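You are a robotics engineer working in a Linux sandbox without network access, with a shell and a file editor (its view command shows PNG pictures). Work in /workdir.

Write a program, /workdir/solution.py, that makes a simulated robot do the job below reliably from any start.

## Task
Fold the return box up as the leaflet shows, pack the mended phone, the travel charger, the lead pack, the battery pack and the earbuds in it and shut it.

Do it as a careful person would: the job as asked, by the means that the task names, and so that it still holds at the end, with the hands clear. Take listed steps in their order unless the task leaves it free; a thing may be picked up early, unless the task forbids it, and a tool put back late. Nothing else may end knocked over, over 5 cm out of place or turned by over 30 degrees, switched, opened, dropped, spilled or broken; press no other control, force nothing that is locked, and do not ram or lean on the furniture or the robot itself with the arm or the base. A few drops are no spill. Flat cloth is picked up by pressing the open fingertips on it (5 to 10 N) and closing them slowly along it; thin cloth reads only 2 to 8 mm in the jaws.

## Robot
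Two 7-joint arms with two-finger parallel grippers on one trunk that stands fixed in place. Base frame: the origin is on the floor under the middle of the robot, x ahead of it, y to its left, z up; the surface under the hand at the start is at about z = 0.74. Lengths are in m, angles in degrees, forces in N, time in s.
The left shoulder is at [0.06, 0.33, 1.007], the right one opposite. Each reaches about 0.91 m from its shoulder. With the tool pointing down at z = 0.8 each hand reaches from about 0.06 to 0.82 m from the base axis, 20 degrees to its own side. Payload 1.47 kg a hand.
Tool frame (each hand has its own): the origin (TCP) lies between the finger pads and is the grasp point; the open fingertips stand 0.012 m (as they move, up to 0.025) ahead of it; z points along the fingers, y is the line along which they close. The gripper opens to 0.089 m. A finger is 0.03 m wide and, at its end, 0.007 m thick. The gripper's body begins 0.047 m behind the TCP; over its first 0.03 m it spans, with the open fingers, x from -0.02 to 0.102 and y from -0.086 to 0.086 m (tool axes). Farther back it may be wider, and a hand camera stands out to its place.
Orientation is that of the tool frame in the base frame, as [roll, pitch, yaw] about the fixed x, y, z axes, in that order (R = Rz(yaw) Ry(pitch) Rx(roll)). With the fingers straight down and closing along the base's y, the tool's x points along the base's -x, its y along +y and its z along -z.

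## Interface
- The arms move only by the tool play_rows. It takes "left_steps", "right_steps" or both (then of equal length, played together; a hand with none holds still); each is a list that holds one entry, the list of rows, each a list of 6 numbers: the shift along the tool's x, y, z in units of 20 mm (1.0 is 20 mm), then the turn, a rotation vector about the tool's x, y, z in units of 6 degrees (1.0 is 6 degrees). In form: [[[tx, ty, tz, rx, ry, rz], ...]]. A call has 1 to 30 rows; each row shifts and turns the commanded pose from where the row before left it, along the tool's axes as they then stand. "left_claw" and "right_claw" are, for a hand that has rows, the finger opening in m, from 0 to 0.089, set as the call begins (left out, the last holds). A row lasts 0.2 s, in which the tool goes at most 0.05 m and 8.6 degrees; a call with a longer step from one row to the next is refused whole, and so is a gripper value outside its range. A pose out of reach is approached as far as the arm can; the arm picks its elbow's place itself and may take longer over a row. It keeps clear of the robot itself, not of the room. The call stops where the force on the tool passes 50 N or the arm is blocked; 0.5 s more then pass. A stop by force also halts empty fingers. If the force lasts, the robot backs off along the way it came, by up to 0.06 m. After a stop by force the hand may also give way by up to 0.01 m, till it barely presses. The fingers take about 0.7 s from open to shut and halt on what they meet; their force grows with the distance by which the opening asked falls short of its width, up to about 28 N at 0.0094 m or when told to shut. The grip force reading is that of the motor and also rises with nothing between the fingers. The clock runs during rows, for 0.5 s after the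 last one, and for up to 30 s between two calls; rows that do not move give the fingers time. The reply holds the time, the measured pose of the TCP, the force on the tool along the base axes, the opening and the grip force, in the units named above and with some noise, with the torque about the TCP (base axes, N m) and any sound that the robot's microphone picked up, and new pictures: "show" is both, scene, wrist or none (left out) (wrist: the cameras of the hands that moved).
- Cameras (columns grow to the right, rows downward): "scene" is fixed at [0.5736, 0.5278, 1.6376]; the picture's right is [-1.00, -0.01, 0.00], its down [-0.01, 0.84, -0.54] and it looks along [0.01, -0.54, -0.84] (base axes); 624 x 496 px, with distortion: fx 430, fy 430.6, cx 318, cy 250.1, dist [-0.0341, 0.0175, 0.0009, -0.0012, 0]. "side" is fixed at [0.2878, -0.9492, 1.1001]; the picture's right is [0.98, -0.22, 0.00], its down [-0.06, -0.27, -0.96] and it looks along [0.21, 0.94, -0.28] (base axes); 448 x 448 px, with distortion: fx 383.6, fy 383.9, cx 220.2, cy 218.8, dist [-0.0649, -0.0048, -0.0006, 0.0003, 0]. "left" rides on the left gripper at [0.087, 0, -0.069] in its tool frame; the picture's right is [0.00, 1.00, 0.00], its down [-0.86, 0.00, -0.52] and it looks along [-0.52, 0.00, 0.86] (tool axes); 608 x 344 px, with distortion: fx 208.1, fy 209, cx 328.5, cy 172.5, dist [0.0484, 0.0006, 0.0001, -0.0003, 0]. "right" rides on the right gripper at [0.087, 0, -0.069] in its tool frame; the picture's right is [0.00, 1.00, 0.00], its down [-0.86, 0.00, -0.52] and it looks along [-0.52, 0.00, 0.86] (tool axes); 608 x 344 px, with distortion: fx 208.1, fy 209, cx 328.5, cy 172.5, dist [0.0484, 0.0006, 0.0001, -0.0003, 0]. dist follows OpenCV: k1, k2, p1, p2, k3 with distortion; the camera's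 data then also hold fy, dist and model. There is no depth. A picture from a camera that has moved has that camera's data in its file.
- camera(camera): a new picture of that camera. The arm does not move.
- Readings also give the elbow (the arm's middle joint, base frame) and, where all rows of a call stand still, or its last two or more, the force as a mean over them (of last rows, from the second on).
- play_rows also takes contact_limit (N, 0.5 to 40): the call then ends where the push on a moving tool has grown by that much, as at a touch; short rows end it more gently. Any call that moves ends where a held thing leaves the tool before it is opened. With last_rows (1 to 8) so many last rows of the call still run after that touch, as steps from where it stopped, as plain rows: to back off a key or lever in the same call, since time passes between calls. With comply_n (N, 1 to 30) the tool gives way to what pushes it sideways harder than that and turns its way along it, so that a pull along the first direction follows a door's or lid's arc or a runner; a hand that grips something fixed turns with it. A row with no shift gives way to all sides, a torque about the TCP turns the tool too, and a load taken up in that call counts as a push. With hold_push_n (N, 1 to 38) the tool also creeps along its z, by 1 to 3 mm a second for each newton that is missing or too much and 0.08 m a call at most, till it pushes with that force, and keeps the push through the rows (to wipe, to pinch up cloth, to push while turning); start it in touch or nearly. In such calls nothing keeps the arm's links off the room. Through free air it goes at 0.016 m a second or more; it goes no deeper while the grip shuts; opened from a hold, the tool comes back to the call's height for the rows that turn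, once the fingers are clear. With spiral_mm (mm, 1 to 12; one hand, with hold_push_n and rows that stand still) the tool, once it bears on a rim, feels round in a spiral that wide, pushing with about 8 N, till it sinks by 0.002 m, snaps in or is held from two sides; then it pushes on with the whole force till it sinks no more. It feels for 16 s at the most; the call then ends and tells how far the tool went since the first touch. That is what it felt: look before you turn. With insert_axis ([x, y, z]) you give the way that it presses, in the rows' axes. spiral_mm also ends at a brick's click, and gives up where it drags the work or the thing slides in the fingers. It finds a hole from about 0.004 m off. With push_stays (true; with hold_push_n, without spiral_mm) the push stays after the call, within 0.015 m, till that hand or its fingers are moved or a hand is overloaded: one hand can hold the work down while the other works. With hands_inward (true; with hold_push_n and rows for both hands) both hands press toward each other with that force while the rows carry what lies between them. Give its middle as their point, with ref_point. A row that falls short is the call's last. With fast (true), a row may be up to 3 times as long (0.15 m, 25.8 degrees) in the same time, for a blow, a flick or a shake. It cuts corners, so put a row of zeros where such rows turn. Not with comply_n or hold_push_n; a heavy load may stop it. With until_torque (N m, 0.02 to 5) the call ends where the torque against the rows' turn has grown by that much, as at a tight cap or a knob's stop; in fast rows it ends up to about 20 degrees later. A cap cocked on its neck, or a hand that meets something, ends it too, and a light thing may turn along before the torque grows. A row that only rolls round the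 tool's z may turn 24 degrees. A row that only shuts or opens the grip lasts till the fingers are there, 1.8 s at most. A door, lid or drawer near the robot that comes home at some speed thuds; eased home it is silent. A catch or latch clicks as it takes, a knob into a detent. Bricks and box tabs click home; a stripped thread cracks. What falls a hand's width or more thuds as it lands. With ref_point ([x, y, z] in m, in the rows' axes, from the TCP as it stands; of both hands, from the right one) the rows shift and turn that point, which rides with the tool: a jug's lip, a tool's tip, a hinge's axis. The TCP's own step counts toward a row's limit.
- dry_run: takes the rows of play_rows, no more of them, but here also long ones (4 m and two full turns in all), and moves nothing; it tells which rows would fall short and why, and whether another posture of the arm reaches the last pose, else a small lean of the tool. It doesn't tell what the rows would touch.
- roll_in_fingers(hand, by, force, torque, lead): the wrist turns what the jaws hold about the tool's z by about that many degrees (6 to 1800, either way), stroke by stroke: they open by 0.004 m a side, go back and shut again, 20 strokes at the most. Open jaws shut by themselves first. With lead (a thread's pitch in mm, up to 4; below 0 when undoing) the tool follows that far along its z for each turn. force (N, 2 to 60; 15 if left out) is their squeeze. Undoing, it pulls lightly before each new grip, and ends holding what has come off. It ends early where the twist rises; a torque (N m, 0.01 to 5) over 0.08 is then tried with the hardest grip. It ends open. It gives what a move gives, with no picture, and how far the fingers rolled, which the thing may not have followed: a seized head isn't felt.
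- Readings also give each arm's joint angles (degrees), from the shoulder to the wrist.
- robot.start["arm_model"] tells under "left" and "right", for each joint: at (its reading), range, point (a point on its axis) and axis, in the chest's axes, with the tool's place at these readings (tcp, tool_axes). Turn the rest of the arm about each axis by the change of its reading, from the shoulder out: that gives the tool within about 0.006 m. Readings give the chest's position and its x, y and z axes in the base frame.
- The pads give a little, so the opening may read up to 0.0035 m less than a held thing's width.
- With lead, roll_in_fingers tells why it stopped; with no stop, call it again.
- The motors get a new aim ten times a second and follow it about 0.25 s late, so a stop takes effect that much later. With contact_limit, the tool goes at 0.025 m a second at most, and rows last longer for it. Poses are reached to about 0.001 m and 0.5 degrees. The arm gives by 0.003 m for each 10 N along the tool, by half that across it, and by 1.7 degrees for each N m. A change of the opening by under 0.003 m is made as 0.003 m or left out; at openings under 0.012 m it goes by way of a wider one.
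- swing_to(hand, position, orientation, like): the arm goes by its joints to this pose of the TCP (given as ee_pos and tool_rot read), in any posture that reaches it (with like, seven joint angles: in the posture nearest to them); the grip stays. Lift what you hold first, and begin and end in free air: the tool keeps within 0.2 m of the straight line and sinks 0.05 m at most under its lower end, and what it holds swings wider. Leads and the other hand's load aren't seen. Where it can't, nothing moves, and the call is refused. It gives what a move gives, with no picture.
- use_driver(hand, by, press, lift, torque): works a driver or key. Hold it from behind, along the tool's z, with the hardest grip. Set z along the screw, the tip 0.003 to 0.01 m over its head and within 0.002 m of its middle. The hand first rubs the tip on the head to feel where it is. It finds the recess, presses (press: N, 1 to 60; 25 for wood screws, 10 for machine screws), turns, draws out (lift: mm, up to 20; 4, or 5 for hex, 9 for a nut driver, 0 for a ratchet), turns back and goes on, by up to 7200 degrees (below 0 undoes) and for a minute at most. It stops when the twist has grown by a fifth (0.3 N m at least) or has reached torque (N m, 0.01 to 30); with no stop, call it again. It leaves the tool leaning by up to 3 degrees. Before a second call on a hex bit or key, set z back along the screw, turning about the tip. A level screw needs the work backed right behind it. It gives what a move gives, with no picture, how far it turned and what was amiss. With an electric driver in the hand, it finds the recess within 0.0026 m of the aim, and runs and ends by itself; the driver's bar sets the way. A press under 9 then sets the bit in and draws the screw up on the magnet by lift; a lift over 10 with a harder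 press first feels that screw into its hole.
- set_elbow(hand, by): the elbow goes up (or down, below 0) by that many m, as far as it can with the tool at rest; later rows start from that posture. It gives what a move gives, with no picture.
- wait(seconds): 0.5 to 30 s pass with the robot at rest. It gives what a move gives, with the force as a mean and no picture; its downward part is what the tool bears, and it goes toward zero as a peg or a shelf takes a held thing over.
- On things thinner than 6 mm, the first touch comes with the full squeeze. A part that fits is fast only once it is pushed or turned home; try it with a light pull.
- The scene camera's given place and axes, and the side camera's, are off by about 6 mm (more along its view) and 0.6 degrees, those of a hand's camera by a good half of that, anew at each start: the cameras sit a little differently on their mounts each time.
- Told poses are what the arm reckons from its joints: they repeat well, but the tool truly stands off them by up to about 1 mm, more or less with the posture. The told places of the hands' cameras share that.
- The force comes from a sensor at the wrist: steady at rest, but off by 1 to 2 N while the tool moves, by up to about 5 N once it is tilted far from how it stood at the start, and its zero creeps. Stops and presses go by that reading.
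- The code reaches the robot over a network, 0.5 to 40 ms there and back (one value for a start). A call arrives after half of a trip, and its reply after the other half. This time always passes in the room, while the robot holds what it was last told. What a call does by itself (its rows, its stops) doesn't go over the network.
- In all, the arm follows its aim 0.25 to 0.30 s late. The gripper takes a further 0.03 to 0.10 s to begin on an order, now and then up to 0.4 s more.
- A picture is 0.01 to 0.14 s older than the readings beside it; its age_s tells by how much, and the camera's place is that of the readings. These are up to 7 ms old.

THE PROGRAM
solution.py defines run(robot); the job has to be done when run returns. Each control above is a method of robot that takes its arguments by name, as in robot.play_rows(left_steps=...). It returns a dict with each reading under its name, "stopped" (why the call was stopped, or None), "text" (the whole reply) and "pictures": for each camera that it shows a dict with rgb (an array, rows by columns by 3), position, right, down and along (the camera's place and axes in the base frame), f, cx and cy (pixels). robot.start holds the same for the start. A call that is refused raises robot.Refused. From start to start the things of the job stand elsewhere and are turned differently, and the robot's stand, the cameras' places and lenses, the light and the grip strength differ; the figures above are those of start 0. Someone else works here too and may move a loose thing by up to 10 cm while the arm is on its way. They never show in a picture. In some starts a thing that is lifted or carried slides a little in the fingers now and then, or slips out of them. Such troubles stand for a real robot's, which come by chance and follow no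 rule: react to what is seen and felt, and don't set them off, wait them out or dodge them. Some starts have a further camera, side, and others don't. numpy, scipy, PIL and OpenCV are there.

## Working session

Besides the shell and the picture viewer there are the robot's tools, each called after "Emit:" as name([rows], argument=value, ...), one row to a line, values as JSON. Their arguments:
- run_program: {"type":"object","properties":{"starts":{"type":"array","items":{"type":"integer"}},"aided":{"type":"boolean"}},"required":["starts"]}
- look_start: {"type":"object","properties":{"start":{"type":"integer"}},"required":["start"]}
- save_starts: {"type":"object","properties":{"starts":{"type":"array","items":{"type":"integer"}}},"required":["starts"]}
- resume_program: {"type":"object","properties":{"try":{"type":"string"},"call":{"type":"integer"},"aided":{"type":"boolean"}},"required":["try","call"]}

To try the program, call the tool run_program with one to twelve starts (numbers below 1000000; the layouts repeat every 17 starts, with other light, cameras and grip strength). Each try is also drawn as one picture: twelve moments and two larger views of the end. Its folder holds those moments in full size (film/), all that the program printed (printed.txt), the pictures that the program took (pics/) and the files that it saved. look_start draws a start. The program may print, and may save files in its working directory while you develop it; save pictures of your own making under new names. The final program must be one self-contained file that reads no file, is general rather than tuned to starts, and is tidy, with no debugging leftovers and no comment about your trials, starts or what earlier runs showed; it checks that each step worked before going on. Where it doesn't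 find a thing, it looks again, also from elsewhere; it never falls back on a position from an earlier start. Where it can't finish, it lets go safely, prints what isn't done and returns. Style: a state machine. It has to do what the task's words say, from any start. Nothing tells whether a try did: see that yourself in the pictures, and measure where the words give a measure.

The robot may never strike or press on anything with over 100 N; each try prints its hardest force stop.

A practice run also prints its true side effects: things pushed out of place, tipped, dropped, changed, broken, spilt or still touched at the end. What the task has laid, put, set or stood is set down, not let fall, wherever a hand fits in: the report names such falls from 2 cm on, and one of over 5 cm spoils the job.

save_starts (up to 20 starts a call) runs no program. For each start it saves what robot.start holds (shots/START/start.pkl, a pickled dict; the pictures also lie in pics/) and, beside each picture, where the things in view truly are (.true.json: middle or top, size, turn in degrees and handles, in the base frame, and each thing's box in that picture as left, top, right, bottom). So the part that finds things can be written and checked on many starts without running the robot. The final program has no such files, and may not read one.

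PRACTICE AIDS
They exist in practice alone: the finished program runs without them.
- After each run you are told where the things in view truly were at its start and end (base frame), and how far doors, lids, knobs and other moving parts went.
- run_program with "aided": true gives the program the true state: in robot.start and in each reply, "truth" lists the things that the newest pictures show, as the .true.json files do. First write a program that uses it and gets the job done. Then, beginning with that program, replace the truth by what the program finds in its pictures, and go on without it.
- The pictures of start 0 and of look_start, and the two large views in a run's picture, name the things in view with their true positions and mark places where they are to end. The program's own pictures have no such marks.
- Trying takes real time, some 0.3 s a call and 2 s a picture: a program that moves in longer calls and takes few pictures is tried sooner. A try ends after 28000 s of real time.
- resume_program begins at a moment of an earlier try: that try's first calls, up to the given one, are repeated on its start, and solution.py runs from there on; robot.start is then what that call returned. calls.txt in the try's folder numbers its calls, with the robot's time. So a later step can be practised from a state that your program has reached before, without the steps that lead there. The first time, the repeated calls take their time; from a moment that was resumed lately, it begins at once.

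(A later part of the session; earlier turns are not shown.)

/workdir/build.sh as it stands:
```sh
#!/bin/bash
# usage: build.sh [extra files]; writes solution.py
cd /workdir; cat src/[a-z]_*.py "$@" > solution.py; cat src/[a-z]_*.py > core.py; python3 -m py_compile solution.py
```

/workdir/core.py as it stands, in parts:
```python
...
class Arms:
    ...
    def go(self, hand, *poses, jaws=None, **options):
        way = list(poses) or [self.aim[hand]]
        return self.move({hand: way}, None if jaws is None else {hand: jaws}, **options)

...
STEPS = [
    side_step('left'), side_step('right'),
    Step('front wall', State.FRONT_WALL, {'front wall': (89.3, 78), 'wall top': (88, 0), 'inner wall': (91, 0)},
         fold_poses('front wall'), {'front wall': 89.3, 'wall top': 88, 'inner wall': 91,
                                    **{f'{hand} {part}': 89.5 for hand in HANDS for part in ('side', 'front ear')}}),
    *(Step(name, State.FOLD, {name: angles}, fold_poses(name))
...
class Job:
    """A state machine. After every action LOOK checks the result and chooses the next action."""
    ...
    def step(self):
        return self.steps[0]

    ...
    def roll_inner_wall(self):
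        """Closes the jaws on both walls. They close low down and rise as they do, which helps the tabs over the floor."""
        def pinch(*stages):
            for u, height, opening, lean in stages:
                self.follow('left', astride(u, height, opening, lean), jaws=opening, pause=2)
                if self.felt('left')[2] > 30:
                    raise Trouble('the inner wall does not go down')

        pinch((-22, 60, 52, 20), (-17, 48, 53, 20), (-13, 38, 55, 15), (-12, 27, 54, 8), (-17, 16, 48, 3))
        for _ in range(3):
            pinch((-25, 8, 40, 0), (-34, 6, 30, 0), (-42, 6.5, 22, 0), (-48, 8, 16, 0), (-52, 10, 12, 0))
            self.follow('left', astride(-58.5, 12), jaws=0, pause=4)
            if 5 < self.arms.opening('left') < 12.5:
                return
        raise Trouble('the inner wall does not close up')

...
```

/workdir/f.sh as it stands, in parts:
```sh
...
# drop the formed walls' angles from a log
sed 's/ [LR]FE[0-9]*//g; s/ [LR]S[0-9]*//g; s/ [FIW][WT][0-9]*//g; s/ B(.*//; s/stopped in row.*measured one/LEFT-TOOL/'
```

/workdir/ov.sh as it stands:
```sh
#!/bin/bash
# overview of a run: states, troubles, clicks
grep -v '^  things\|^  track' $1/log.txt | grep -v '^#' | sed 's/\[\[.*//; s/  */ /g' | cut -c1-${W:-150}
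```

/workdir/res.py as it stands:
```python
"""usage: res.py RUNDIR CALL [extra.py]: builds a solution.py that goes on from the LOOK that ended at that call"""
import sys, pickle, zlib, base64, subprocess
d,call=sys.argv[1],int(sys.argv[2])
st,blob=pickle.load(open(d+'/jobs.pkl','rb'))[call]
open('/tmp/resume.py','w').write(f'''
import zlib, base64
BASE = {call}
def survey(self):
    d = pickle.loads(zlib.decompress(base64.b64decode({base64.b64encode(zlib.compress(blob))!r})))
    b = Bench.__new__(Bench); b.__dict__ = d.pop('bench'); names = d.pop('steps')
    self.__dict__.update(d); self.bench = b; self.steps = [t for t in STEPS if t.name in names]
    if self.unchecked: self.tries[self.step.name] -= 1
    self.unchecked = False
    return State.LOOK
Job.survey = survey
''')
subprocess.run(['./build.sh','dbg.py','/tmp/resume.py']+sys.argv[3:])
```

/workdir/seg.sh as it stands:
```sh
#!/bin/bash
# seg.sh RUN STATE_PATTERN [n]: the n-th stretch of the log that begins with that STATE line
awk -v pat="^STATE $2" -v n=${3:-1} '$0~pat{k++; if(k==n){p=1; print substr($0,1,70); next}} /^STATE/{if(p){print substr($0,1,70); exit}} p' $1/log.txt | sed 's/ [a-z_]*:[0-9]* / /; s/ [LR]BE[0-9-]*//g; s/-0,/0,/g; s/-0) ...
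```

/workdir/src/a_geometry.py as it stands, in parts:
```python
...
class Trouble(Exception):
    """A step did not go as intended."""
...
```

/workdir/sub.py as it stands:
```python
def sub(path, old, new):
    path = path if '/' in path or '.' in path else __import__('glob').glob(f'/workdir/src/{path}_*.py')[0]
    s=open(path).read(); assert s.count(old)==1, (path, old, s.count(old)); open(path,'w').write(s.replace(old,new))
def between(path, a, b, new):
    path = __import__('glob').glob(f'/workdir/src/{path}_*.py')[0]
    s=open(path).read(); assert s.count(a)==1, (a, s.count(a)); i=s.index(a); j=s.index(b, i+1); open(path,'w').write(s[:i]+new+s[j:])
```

```bash
cd /workdir && cat > exp/abort.py <<'EOF'


STEPS[3:] = []
_click = Job.click_tabs
def click_tabs(self):
    if not self.tries['pressing the tabs']:
        self.tries['pressing the tabs'] += 1
        raise Trouble('aborted on purpose')
    _click(self)
Job.click_tabs = click_tabs
EOF
grep "STATE FRONT" runs/058_start118/log.txt | cut -c1-60; python res.py runs/058_start118 $(grep "STATE FRONT" runs/058_start118/log.txt | head -1 | sed 's/.*call \([0-9]*\).*/\1/') exp/abort.py
```

```text
STATE FRONT_WALL front wall call 79 160s [527.9 -33.1 -11.1]
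```

Emit:
resume_program(try="058_start118", call=79, aided=true)

```text
start 118: the program ran to its end; ended at 273 s after 76 calls; force stops 0; side effects: none; picture: runs/060_start118/film.png
truly, at the start (base frame, m): return box middle [0.528, -0.033, 0.741], turned -101.0 degrees; mended phone middle [0.442, 0.215, 0.748], turned -63.0 degrees; return box inside top [0.53, -0.034, 0.743], turned -101.0 degrees; travel charger middle [0.588, 0.227, 0.751], turned -91.0 degrees; lead pack middle [0.438, -0.404, 0.75], turned -4.0 degrees; battery pack middle [0.392, -0.317, 0.748], turned 5.0 degrees; earbuds middle [0.534, -0.307, 0.751], turned -161.0 degrees; return box left front ear middle [0.469, 0.116, 0.741], turned to -0.0 degrees (shut 90.0, open 0.0); return box left side middle [0.555, 0.099, 0.741], turned to 0.0 degrees (shut 90.0, open 0.0); return box wall top middle [0.418, -0.012, 0.741], turned to -0.0 degrees (shut 90.0, open 0.0); return box inner wall middle [0.392, -0.006, 0.741], turned to -0.0 degrees (shut 90.0, open 0.0); return box front wall middle [0.445, -0.017, 0.741], turned to -0.0 degrees (shut 90.0, open 0.0); return box left back ear middle [0.638, 0.082, 0.741], turned to 0.0 degrees (shut 90.0, open 0.0); power bank lid middle [0.49, 0.375, 0.751], turned -90.0 degrees; power bank sleeve middle [0.58, 0.375, 0.781], turned -90.0 degrees; shallow cell frame middle [0.403, 0.375, 0.746], turned -90.0 degrees
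truly, at the end (base frame, m): return box middle [0.531, -0.031, 0.742], turned -102.0 degrees; mended phone middle [0.442, 0.215, 0.748], turned -63.0 degrees; return box inside top [0.532, -0.031, 0.743], turned -102.0 degrees; travel charger middle [0.588, 0.227, 0.751], turned -91.0 degrees; lead pack middle [0.438, -0.404, 0.75], turned -4.0 degrees; battery pack middle [0.392, -0.317, 0.748], turned 5.0 degrees; earbuds middle [0.534, -0.307, 0.751], turned -161.0 degrees; shallow cell frame middle [0.403, 0.375, 0.746], turned -90.0 degrees; power bank lid middle [0.49, 0.375, 0.751], turned -90.0 degrees; power bank sleeve middle [0.58, 0.375, 0.781], turned -90.0 degrees; return box right side middle [0.508, -0.14, 0.765], turned to 90.0 degrees (shut 90.0, open 0.0); return box right front ear middle [0.456, -0.099, 0.765], turned to 89.6 degrees (shut 90.0, open 0.0); blue contact plate middle [0.4, 0.525, 0.752], turned -90.0 degrees; return box right back ear middle [0.574, -0.127, 0.765], turned to 81.7 degrees (shut 90.0, open 0.0); red contact plate middle [0.488, 0.525, 0.756], turned -90.0 degrees; return box left front ear middle [0.49, 0.062, 0.765], turned to 89.6 degrees (shut 90.0, open 0.0)
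truly, parts that move: return box left front ear turns from 90 (shut) to 0 (open) degrees: -0 at the start, -54.6 to 150.4 on the way, 89.6 at the end; return box left side turns from 90 (shut) to 0 (open) degrees: 0 at the start, 0 to 153.4 on the way, 90 at the end; return box wall top turns from 90 (shut) to 0 (open) degrees: -0 at the start, -0 to 98.2 on the way, 90.9 at the end; return box inner wall turns from 90 (shut) to 0 (open) degrees: -0 at the start, -0 to 108.9 on the way, 88.3 at the end; return box front wall turns from 90 (shut) to 0 (open) degrees: -0 at the start, -0.1 to 90.6 on the way, 89.4 at the end; return box left back ear turns from 90 (shut) to 0 (open) degrees: 0 at the start, -54.6 to 144.4 on the way, 82.6 at the end; return box right front ear turns from 90 (shut) to 0 (open) degrees: -0 at the start, -63.9 to 150.8 on the way, 89.6 at the end; return box right side turns from 90 (shut) to 0 (open) degrees: 0 at the start, 0 to 156.2 on the way, 90 at the end
FRONT_WALL (front wall): aborted on purpose
```

```bash
cd /workdir && W=140 ./ov.sh runs/060_start118; ./seg.sh runs/060_start118 FRONT_WALL 2 | sed 's/ [LR]S[0-9]*//g; s/ [LR]FE[0-9]*//g; s/stopped in row.*measured one/STOP/; s/ B(.*//' | cut -c1-150 | head -24
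```

```text
 locate front wall err [-0.2 1. -0.2] {} 
STATE FRONT_WALL front wall call 83 162s [528. -33. -11.2] 
PRINT FRONT_WALL (front wall): aborted on purpose
 locate front wall err [ 0.3 0.5 -0.2] {'inner wall': (91, 100), 'wall top': (88, 78)} 
STATE FRONT_WALL front wall call 129 229s [530.4 -32.6 -12.2] 
 locate front wall err [-0.1 0.9 0.1] {} 
STATE DONE [] call 154 269s [531.1 -30.1 -11.9] 
STATE FRONT_WALL front wall call 129 229s [530.4 -32.6 -12.2]   [[-6, 
#130 235s L(-176,63,29.6) F(0,0,0) R(21,-51,4.1) F(-1,-1,5) | IW100 WT79 FW90
#131 237s R(22,-49,3.5) F(0,-2,29) | IW100 WT79 FW90
#132 238s L(-177,63,112.1) F(0,0,0) w88.5 | IW100 WT79 FW90
#133 241s L(-40,63,53.2) F(0,-1,1) w88.5 | IW100 WT79 FW90
#134 242s L(-47,63,50.6) F(0,0,0) w52.4 | IW100 WT79 FW90
#135 243s L(-42,63,38.4) F(0,0,0) w52.4 | IW100 WT79 FW90
#136 245s L(-40,63,30.7) F(0,0,0) w55.2 | IW100 WT79 FW90
#137 246s L(-39,63,23.4) F(0,0,0) w55.2 | IW100 WT80 FW90
#138 247s L(-42,63,14.9) F(0,0,0) w48.4 | IW99 WT80 FW90
#139 248s L(-46,63,7.5) F(0,0,0) w40.3 | IW99 WT80 FW90
#140 249s L(-50,63,6.1) F(0,0,0) w30.5 | IW99 WT80 FW90
#141 250s L(-53,63,6.2) F(0,0,0) w22.4 | IW99 WT80 FW90
#142 252s L(-57,63,7.8) F(0,0,0) w16.5 | IW99 WT80 FW90
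#143 253s L(-58,63,9.7) F(1,0,0) w12.3 | IW99 WT80 FW90
#144 254s L(-58,63,9.8) F(5,-1,0) w9.5 heard: click, click | IW100 WT81 FW90
#145 256s R(17,-53,51.7) F(0,0,1) | IW100 WT81 FW90
#146 257s R(-58,-45,57.2) F(0,0,0) | IW100 WT81 FW90
#147 259s R(-56,-44,50.7) F(-4,-2,34) | IW99 WT82 FW90
#148 260s L(-59,63,12.1) F(0,0,0) w36.4 | IW89 WT90 FW91
#149 262s L(-58,64,100.0) F(0,0,0) w36.4 | IW88 WT91 FW91
#150 263s R(-61,-49,79.0) F(0,0,0) | IW88 WT91 FW89
#151 264s L(-58,64,164.3) F(0,0,0) w36.4 R(-61,-48,165.7) F(-1,1,1) | IW88 WT91 FW89
#152 269s L(50,119,190.2) F(0,0,0) R(50,-120,189.5) F(0,0,0) | IW88 WT91 FW89
```

```bash
cd /workdir && cat > exp/abort.py <<'EOF'


STEPS[3:] = []
_follow = Job.follow
def follow(self, hand, *poses, **o):
    limit = {1: 30, 2: 22}.get(self.tries['front wall'])
    if o.get('jaws') == limit and limit and self.step.name == 'front wall':
        self.arms.go('left', jaws=60, pause=3)
        raise Trouble('aborted on purpose')
    return _follow(self, hand, *poses, **o)
Job.follow = follow
EOF
python res.py runs/058_start118 79 exp/abort.py
```

```text
(no output)
```

Emit:
resume_program(try="058_start118", call=79, aided=true)

```text
start 118: the program ran to its end; ended at 520 s after 222 calls; force stops 0; side effects: none; picture: runs/061_start118/film.png
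truly, at the start (base frame, m): return box middle [0.528, -0.033, 0.741], turned -101.0 degrees; mended phone middle [0.442, 0.215, 0.748], turned -63.0 degrees; return box inside top [0.53, -0.034, 0.743], turned -101.0 degrees; travel charger middle [0.588, 0.227, 0.751], turned -91.0 degrees; lead pack middle [0.438, -0.404, 0.75], turned -4.0 degrees; battery pack middle [0.392, -0.317, 0.748], turned 5.0 degrees; earbuds middle [0.534, -0.307, 0.751], turned -161.0 degrees; return box left front ear middle [0.469, 0.116, 0.741], turned to -0.0 degrees (shut 90.0, open 0.0); return box left side middle [0.555, 0.099, 0.741], turned to 0.0 degrees (shut 90.0, open 0.0); return box wall top middle [0.418, -0.012, 0.741], turned to -0.0 degrees (shut 90.0, open 0.0); return box inner wall middle [0.392, -0.006, 0.741], turned to -0.0 degrees (shut 90.0, open 0.0); return box front wall middle [0.445, -0.017, 0.741], turned to -0.0 degrees (shut 90.0, open 0.0); return box left back ear middle [0.638, 0.082, 0.741], turned to 0.0 degrees (shut 90.0, open 0.0); power bank lid middle [0.49, 0.375, 0.751], turned -90.0 degrees; power bank sleeve middle [0.58, 0.375, 0.781], turned -90.0 degrees; shallow cell frame middle [0.403, 0.375, 0.746], turned -90.0 degrees
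truly, at the end (base frame, m): return box middle [0.5, -0.038, 0.741], turned -93.0 degrees; mended phone middle [0.442, 0.215, 0.748], turned -63.0 degrees; return box inside top [0.501, -0.038, 0.743], turned -93.0 degrees; travel charger middle [0.588, 0.227, 0.751], turned -91.0 degrees; lead pack middle [0.438, -0.404, 0.75], turned -4.0 degrees; battery pack middle [0.392, -0.317, 0.748], turned 5.0 degrees; earbuds middle [0.534, -0.307, 0.751], turned -161.0 degrees; shallow cell frame middle [0.403, 0.375, 0.746], turned -90.0 degrees; power bank lid middle [0.49, 0.375, 0.751], turned -90.0 degrees; power bank sleeve middle [0.58, 0.375, 0.781], turned -90.0 degrees; return box right side middle [0.493, -0.149, 0.765], turned to 90.0 degrees (shut 90.0, open 0.0); return box right front ear middle [0.436, -0.117, 0.765], turned to 89.6 degrees (shut 90.0, open 0.0); return box right back ear middle [0.557, -0.127, 0.765], turned to 81.5 degrees (shut 90.0, open 0.0); blue contact plate middle [0.4, 0.525, 0.752], turned -90.0 degrees; return box wall top middle [0.441, -0.035, 0.789], turned to 80.0 degrees (shut 90.0, open 0.0); return box left side middle [0.506, 0.073, 0.765], turned to 90.0 degrees (shut 90.0, open 0.0)
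truly, parts that move: return box left front ear turns from 90 (shut) to 0 (open) degrees: -0 at the start, -0 to 93.5 on the way, 89.6 at the end; return box left side turns from 90 (shut) to 0 (open) degrees: 0 at the start, 0 to 90.2 on the way, 90 at the end; return box wall top turns from 90 (shut) to 0 (open) degrees: -0 at the start, -0 to 98.4 on the way, 80 at the end; return box inner wall turns from 90 (shut) to 0 (open) degrees: -0 at the start, -0 to 109.3 on the way, 99 at the end; return box front wall turns from 90 (shut) to 0 (open) degrees: -0 at the start, -0.1 to 90.7 on the way, 89.5 at the end; return box left back ear turns from 90 (shut) to 0 (open) degrees: 0 at the start, 0 to 82.7 on the way, 82.4 at the end; return box right back ear turns from 90 (shut) to 0 (open) degrees: 81.8 at the start, 81.5 to 81.8 on the way, 81.5 at the end; return box right side turns from 90 (shut) to 0 (open) degrees: 87.4 at the start, 87.3 to 90.2 on the way, 90 at the end
FRONT_WALL (front wall): aborted on purpose
FRONT_WALL (front wall): aborted on purpose
FRONT_WALL (front wall): the inner wall does not close up
FRONT_WALL (front wall): the inner wall does not close up
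FRONT_WALL (front wall): the inner wall does not close up
FRONT_WALL (front wall): the inner wall does not close up
Not done: front wall
```

```bash
cd /workdir && W=140 ./ov.sh runs/061_start118; for n in 2 3; do ./seg.sh runs/061_start118 FRONT_WALL $n | sed 's/ [LR]S[0-9]*//g; s/ [LR]FE[0-9]*//g; s/stopped in row.*measured one/STOP/; s/ B(.*//' | cut -c1-150 | sed -n '3,14p'; done
```

```text
 locate front wall err [-0.2 1. -0.2] {} 
STATE FRONT_WALL front wall call 83 162s [528. -33. -11.2] 
PRINT FRONT_WALL (front wall): aborted on purpose
 locate front wall err [ 0.8 -0. 0.6] {'inner wall': (91, 20), 'wall top': (97, 56), 'front wall': (62, 52)} 
STATE FRONT_WALL front wall call 122 222s [531.8 -34.2 -12.4] 
PRINT FRONT_WALL (front wall): aborted on purpose
 locate front wall err [-0.2 -1.8 0.9] {'inner wall': (91, 20), 'wall top': (88, 51)} 
STATE FRONT_WALL front wall call 144 265s [532.4 -34.7 -12.1] 
PRINT FRONT_WALL (front wall): the inner wall does not close up
 locate front wall err [-0.4 -1.3 0.9] {'inner wall': (91, 20), 'wall top': (97, 56), 'front wall': (65, 52)} 
STATE SLIDE front wall call 180 319s [533.3 -34.2 -12.1] -> [497. -40. -4.] 
 locate front wall err [-0. 0. 0.] {'inner wall': (91, 20), 'wall top': (97, 56), 'front wall': (65, 52)} 
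STATE FRONT_WALL front wall call 190 335s [498. -40. -4.] 
PRINT FRONT_WALL (front wall): the inner wall does not close up
 locate front wall err [ 0.1 0.3 -0. ] {'inner wall': (91, 20), 'wall top': (97, 56), 'front wall': (65, 52)} 
STATE FRONT_WALL front wall call 227 396s [499.2 -39.7 -4. ] 
PRINT FRONT_WALL (front wall): the inner wall does not close up
 locate front wall err [-0.5 -1.3 0.9] {'inner wall': (91, 23), 'wall top': (88, 56)} 
STATE FRONT_WALL front wall call 261 450s [496.5 -39.3 -2.1] 
PRINT FRONT_WALL (front wall): the inner wall does not close up
 locate front wall err [ 0.1 -0.1 -0.2] {} 
STATE DONE front wall call 298 514s [500.1 -38.1 -3.2] 
PRINT Not done: front wall
#124 231s R(22,-49,3.4) F(-1,-1,30) | IW20 WT56 FW52
#125 235s L(-51,63,61.7) F(0,0,1) | IW21 WT65 FW72
#126 237s L(-31,63,44.1) F(-1,0,3) | IW26 WT85 FW83
#127 241s L(-31,63,43.9) F(0,0,3) R(23,-48,3.4) F(-1,-1,30) | IW26 WT85 FW83
#128 242s L(-32,63,57.7) F(0,0,1) | IW25 WT73 FW73
#129 243s L(-60,63,57.6) F(0,-1,1) w54.9 | IW25 WT75 FW71
#130 245s L(-47,63,51.0) F(0,0,2) w52.1 | IW24 WT70 FW76
#131 246s L(-43,62,38.5) F(-1,0,2) w52.1 | IW26 WT79 FW79
#132 247s L(-41,63,29.9) F(-2,1,1) w55.7 | IW20 WT57 FW74
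#133 248s L(-40,63,22.5) F(-1,1,-1) w55.2 | IW20 WT56 FW78
#134 249s L(-41,62,18.7) F(-3,2,6) w50.7 | IW21 WT56 FW84
#135 251s L(-43,62,17.0) F(-3,3,14) w47.6 | IW24 WT52 FW86
#146 274s R(21,-50,3.3) F(-1,-1,29) | IW20 WT51 FW52
#147 275s L(-176,63,112.6) F(0,0,0) w87.9 | IW20 WT51 FW52
#148 278s L(-39,63,53.8) F(-1,0,0) w88.5 | IW20 WT51 FW64
#149 279s L(-47,63,51.3) F(-1,-1,-2) w54.3 | IW20 WT51 FW75
#150 280s L(-42,63,43.9) F(-5,1,8) w56.3 | IW20 WT54 FW78
#151 281s L(-40,63,32.7) F(-3,0,3) w56.3 | IW22 WT61 FW78
#152 282s L(-38,64,23.8) F(-2,0,1) w54.3 STOP | IW
#153 283s L(-39,62,23.0) F(-2,1,0) w54.3 | IW20 WT56 FW79
#154 284s L(-42,62,18.1) F(-2,1,4) w48.7 | IW20 WT54 FW84
#155 285s L(-43,62,16.6) F(-3,2,13) w47.6 | IW23 WT53 FW86
#156 287s L(-47,61,16.2) F(-4,2,15) w47.6 | IW27 WT54 FW81
#157 288s L(-52,62,14.9) F(-4,2,12) w47.3 | IW29 WT59 FW74
```

```bash
cd /workdir && cat > e1.py <<'EOF'
from sub import *
sub('h','''        pinch((-22, 60, 52, 20), (-17, 48, 53, 20), (-13, 38, 55, 15), (-12, 27, 54, 8), (-17, 16, 48, 3))
        for _ in range(3):
            pinch((-25, 8, 40, 0), (-34, 6, 30, 0),''','''        pinch((-25, 60, 46, 20), (-22, 48, 45, 15), (-22, 36, 42, 8), (-24, 25, 40, 3), (-25, 15, 40, 0))
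        for _ in range(3):
            pinch((-28, 8, 37, 0), (-34, 6, 30, 0),''')
EOF
python e1.py; python res.py runs/058_start118 79 exp/abort.py
```

```text
(no output)
```

Emit:
resume_program(try="058_start118", call=79, aided=true)

```text
start 118: the program ran to its end; ended at 319 s after 93 calls; force stops 0; side effects: none; picture: runs/062_start118/film.png
truly, at the start (base frame, m): return box middle [0.528, -0.033, 0.741], turned -101.0 degrees; mended phone middle [0.442, 0.215, 0.748], turned -63.0 degrees; return box inside top [0.53, -0.034, 0.743], turned -101.0 degrees; travel charger middle [0.588, 0.227, 0.751], turned -91.0 degrees; lead pack middle [0.438, -0.404, 0.75], turned -4.0 degrees; battery pack middle [0.392, -0.317, 0.748], turned 5.0 degrees; earbuds middle [0.534, -0.307, 0.751], turned -161.0 degrees; return box left front ear middle [0.469, 0.116, 0.741], turned to -0.0 degrees (shut 90.0, open 0.0); return box left side middle [0.555, 0.099, 0.741], turned to 0.0 degrees (shut 90.0, open 0.0); return box wall top middle [0.418, -0.012, 0.741], turned to -0.0 degrees (shut 90.0, open 0.0); return box inner wall middle [0.392, -0.006, 0.741], turned to -0.0 degrees (shut 90.0, open 0.0); return box front wall middle [0.445, -0.017, 0.741], turned to -0.0 degrees (shut 90.0, open 0.0); return box left back ear middle [0.638, 0.082, 0.741], turned to 0.0 degrees (shut 90.0, open 0.0); power bank lid middle [0.49, 0.375, 0.751], turned -90.0 degrees; power bank sleeve middle [0.58, 0.375, 0.781], turned -90.0 degrees; shallow cell frame middle [0.403, 0.375, 0.746], turned -90.0 degrees
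truly, at the end (base frame, m): return box middle [0.535, -0.031, 0.742], turned -102.0 degrees; mended phone middle [0.442, 0.215, 0.748], turned -63.0 degrees; return box inside top [0.537, -0.032, 0.743], turned -102.0 degrees; travel charger middle [0.588, 0.227, 0.751], turned -91.0 degrees; lead pack middle [0.438, -0.404, 0.75], turned -4.0 degrees; battery pack middle [0.392, -0.317, 0.748], turned 5.0 degrees; earbuds middle [0.534, -0.307, 0.751], turned -161.0 degrees; shallow cell frame middle [0.403, 0.375, 0.746], turned -90.0 degrees; power bank lid middle [0.49, 0.375, 0.751], turned -90.0 degrees; power bank sleeve middle [0.58, 0.375, 0.781], turned -90.0 degrees; return box right side middle [0.512, -0.14, 0.765], turned to 90.5 degrees (shut 90.0, open 0.0); return box right front ear middle [0.461, -0.099, 0.765], turned to 89.6 degrees (shut 90.0, open 0.0); blue contact plate middle [0.4, 0.525, 0.752], turned -90.0 degrees; return box right back ear middle [0.578, -0.128, 0.765], turned to 81.7 degrees (shut 90.0, open 0.0); red contact plate middle [0.488, 0.525, 0.756], turned -90.0 degrees; return box left front ear middle [0.495, 0.061, 0.765], turned to 89.6 degrees (shut 90.0, open 0.0)
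truly, parts that move: return box left front ear turns from 90 (shut) to 0 (open) degrees: -0 at the start, -0 to 99.9 on the way, 89.6 at the end; return box left side turns from 90 (shut) to 0 (open) degrees: 0 at the start, 0 to 90.5 on the way, 90.3 at the end; return box wall top turns from 90 (shut) to 0 (open) degrees: -0 at the start, -0 to 98.4 on the way, 90.5 at the end; return box inner wall turns from 90 (shut) to 0 (open) degrees: -0 at the start, -0 to 109.4 on the way, 88.6 at the end; return box front wall turns from 90 (shut) to 0 (open) degrees: -0 at the start, -0.1 to 91 on the way, 89.4 at the end; return box left back ear turns from 90 (shut) to 0 (open) degrees: 0 at the start, 0 to 82.7 on the way, 82.5 at the end; return box right back ear turns from 90 (shut) to 0 (open) degrees: 81.8 at the start, 81.7 to 81.8 on the way, 81.7 at the end; return box right side turns from 90 (shut) to 0 (open) degrees: 87.4 at the start, 87.3 to 90.6 on the way, 90.5 at the end
FRONT_WALL (front wall): aborted on purpose
FRONT_WALL (front wall): aborted on purpose
```

```bash
cd /workdir && W=140 ./ov.sh runs/062_start118 | grep -v locate; for n in 1 2 3; do ./seg.sh runs/062_start118 FRONT_WALL $n | sed 's/ [LR]S[0-9]*//g; s/ [LR]FE[0-9]*//g; s/stopped in row.*measured one/STOP/; s/ B(.*//' | cut -c1-150 | grep -A14 "w5[45]\.[0-9] |\|w8[78]" | head -$((n*4+6)); echo; done
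```

```text
STATE FRONT_WALL front wall call 83 162s [528. -33. -11.2] 
PRINT FRONT_WALL (front wall): aborted on purpose
STATE FRONT_WALL front wall call 123 223s [531.9 -34.4 -12.5] 
PRINT FRONT_WALL (front wall): aborted on purpose
STATE FRONT_WALL front wall call 145 271s [534.2 -35.1 -13.1] 
STATE DONE [] call 171 315s [535.6 -31.6 -12.1] 
#109 202s L(-60,62,59.1) F(-1,0,2) w55.2 | IW12 WT66 FW88
#110 203s L(-48,62,53.4) F(-1,1,2) w46.5 | IW11 WT65 FW88
#111 205s L(-44,62,43.8) F(0,0,3) w46.5 | IW13 WT77 FW90
#112 206s L(-43,62,35.1) F(0,0,4) w41.7 | IW16 WT91 FW90
#113 207s L(-43,62,27.8) F(0,0,6) w39.5 | IW23 WT98 FW90
#114 208s L(-44,61,18.3) F(2,0,5) w39.2 | IW35 WT98 FW90
#115 209s L(-45,61,11.8) F(1,0,5) w36.4 | IW43 WT98 FW90
#116 212s L(-45,61,15.4) F(-1,-1,-1) w59.9 | IW20 WT56 FW74
PRINT FRONT_WALL (front wall): aborted on purpose
#117 214s L(-45,61,17.8) F(-1,0,-1) w68.3 | IW20 WT56 FW69

#130 243s L(-58,63,58.9) F(0,0,1) w54.3 | IW25 WT73 FW72
#131 245s L(-47,63,55.2) F(-2,1,5) w46.5 | IW20 WT65 FW80
#132 246s L(-45,63,45.8) F(-3,1,7) w46.8 | IW22 WT69 FW90
#133 248s L(-47,62,39.4) F(-13,3,15) w46.5 | IW26 WT80 FW91
#134 249s L(-46,62,29.8) F(-7,1,11) w44.5 | IW33 WT95 FW91
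#135 251s L(-49,62,21.8) F(-12,3,13) w47.3 | IW46 WT97 FW91
#136 252s L(-50,62,14.1) F(-14,4,14) w46.5 | IW59 WT97 FW91
#137 253s L(-50,62,14.0) F(-9,2,13) w46.5 | IW59 WT97 FW91
#138 256s L(-47,61,21.5) F(2,-1,4) w63.3 | IW44 WT91 FW87
PRINT FRONT_WALL (front wall): aborted on purpose
#139 262s L(-48,61,23.0) F(-1,0,0) w71.1 | IW30 WT56 FW57
#140 265s L(-43,63,166.3) F(0,0,0) w70.8 | IW30 WT56 FW52
#141 267s R(17,-52,151.7) F(0,1,1) | IW30 WT56 FW52
#142 268s L(-43,63,171.0) F(0,0,0) w70.8 R(17,-52,164.2) F(0,0,0) | IW30 WT56 FW52

#148 281s L(-176,62,112.8) F(0,0,0) w87.9 | IW30 WT56 FW52
#149 284s L(-39,63,53.3) F(-1,1,0) w87.9 | IW30 WT56 FW62
#150 285s L(-48,63,50.5) F(0,-1,-3) w54.9 | IW44 WT47 FW72
#151 286s L(-43,63,49.1) F(-5,3,6) w54.9 | IW46 WT45 FW78
#152 288s L(-40,62,46.5) F(-5,4,16) w54.3 | IW47 WT47 FW82
#153 290s L(-41,62,33.7) F(-3,3,9) w53.2 | IW54 WT59 FW81
#154 292s L(-41,62,23.7) F(-2,2,8) w50.4 | IW60 WT64 FW83
#155 293s L(-44,62,10.4) F(4,-1,0) w40.9 | IW76 WT67 FW85
#156 294s L(-47,62,6.1) F(5,-2,0) w31.6 | IW82 WT72 FW87
#157 296s L(-53,62,6.9) F(1,-1,-1) w22.1 STOP | IW
#158 297s L(-53,62,6.9) F(2,-1,-1) w22.1 | IW84 WT80 FW88
#159 298s L(-54,62,6.7) F(5,-1,-4) w18.8 | IW88 WT79 FW89
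#160 299s L(-56,62,6.9) F(7,-3,-7) w16.0 | IW97 WT74 FW89
#161 301s L(-59,62,7.5) F(3,-3,-6) w9.2 | IW109 WT71 FW90
#162 302s R(14,-53,50.5) F(0,0,1) | IW109 WT71 FW90
#163 303s R(-57,-45,57.7) F(0,0,1) | IW109 WT71 FW90
#164 305s R(-55,-43,50.5) F(-4,-1,32) heard: click, click | IW98 WT83 FW90
#165 308s L(-58,65,7.2) F(0,0,0) w35.6 | IW89 WT90 FW91
```

```bash
cd /workdir && ./build.sh dbg.py
```

```text
(no output)
```

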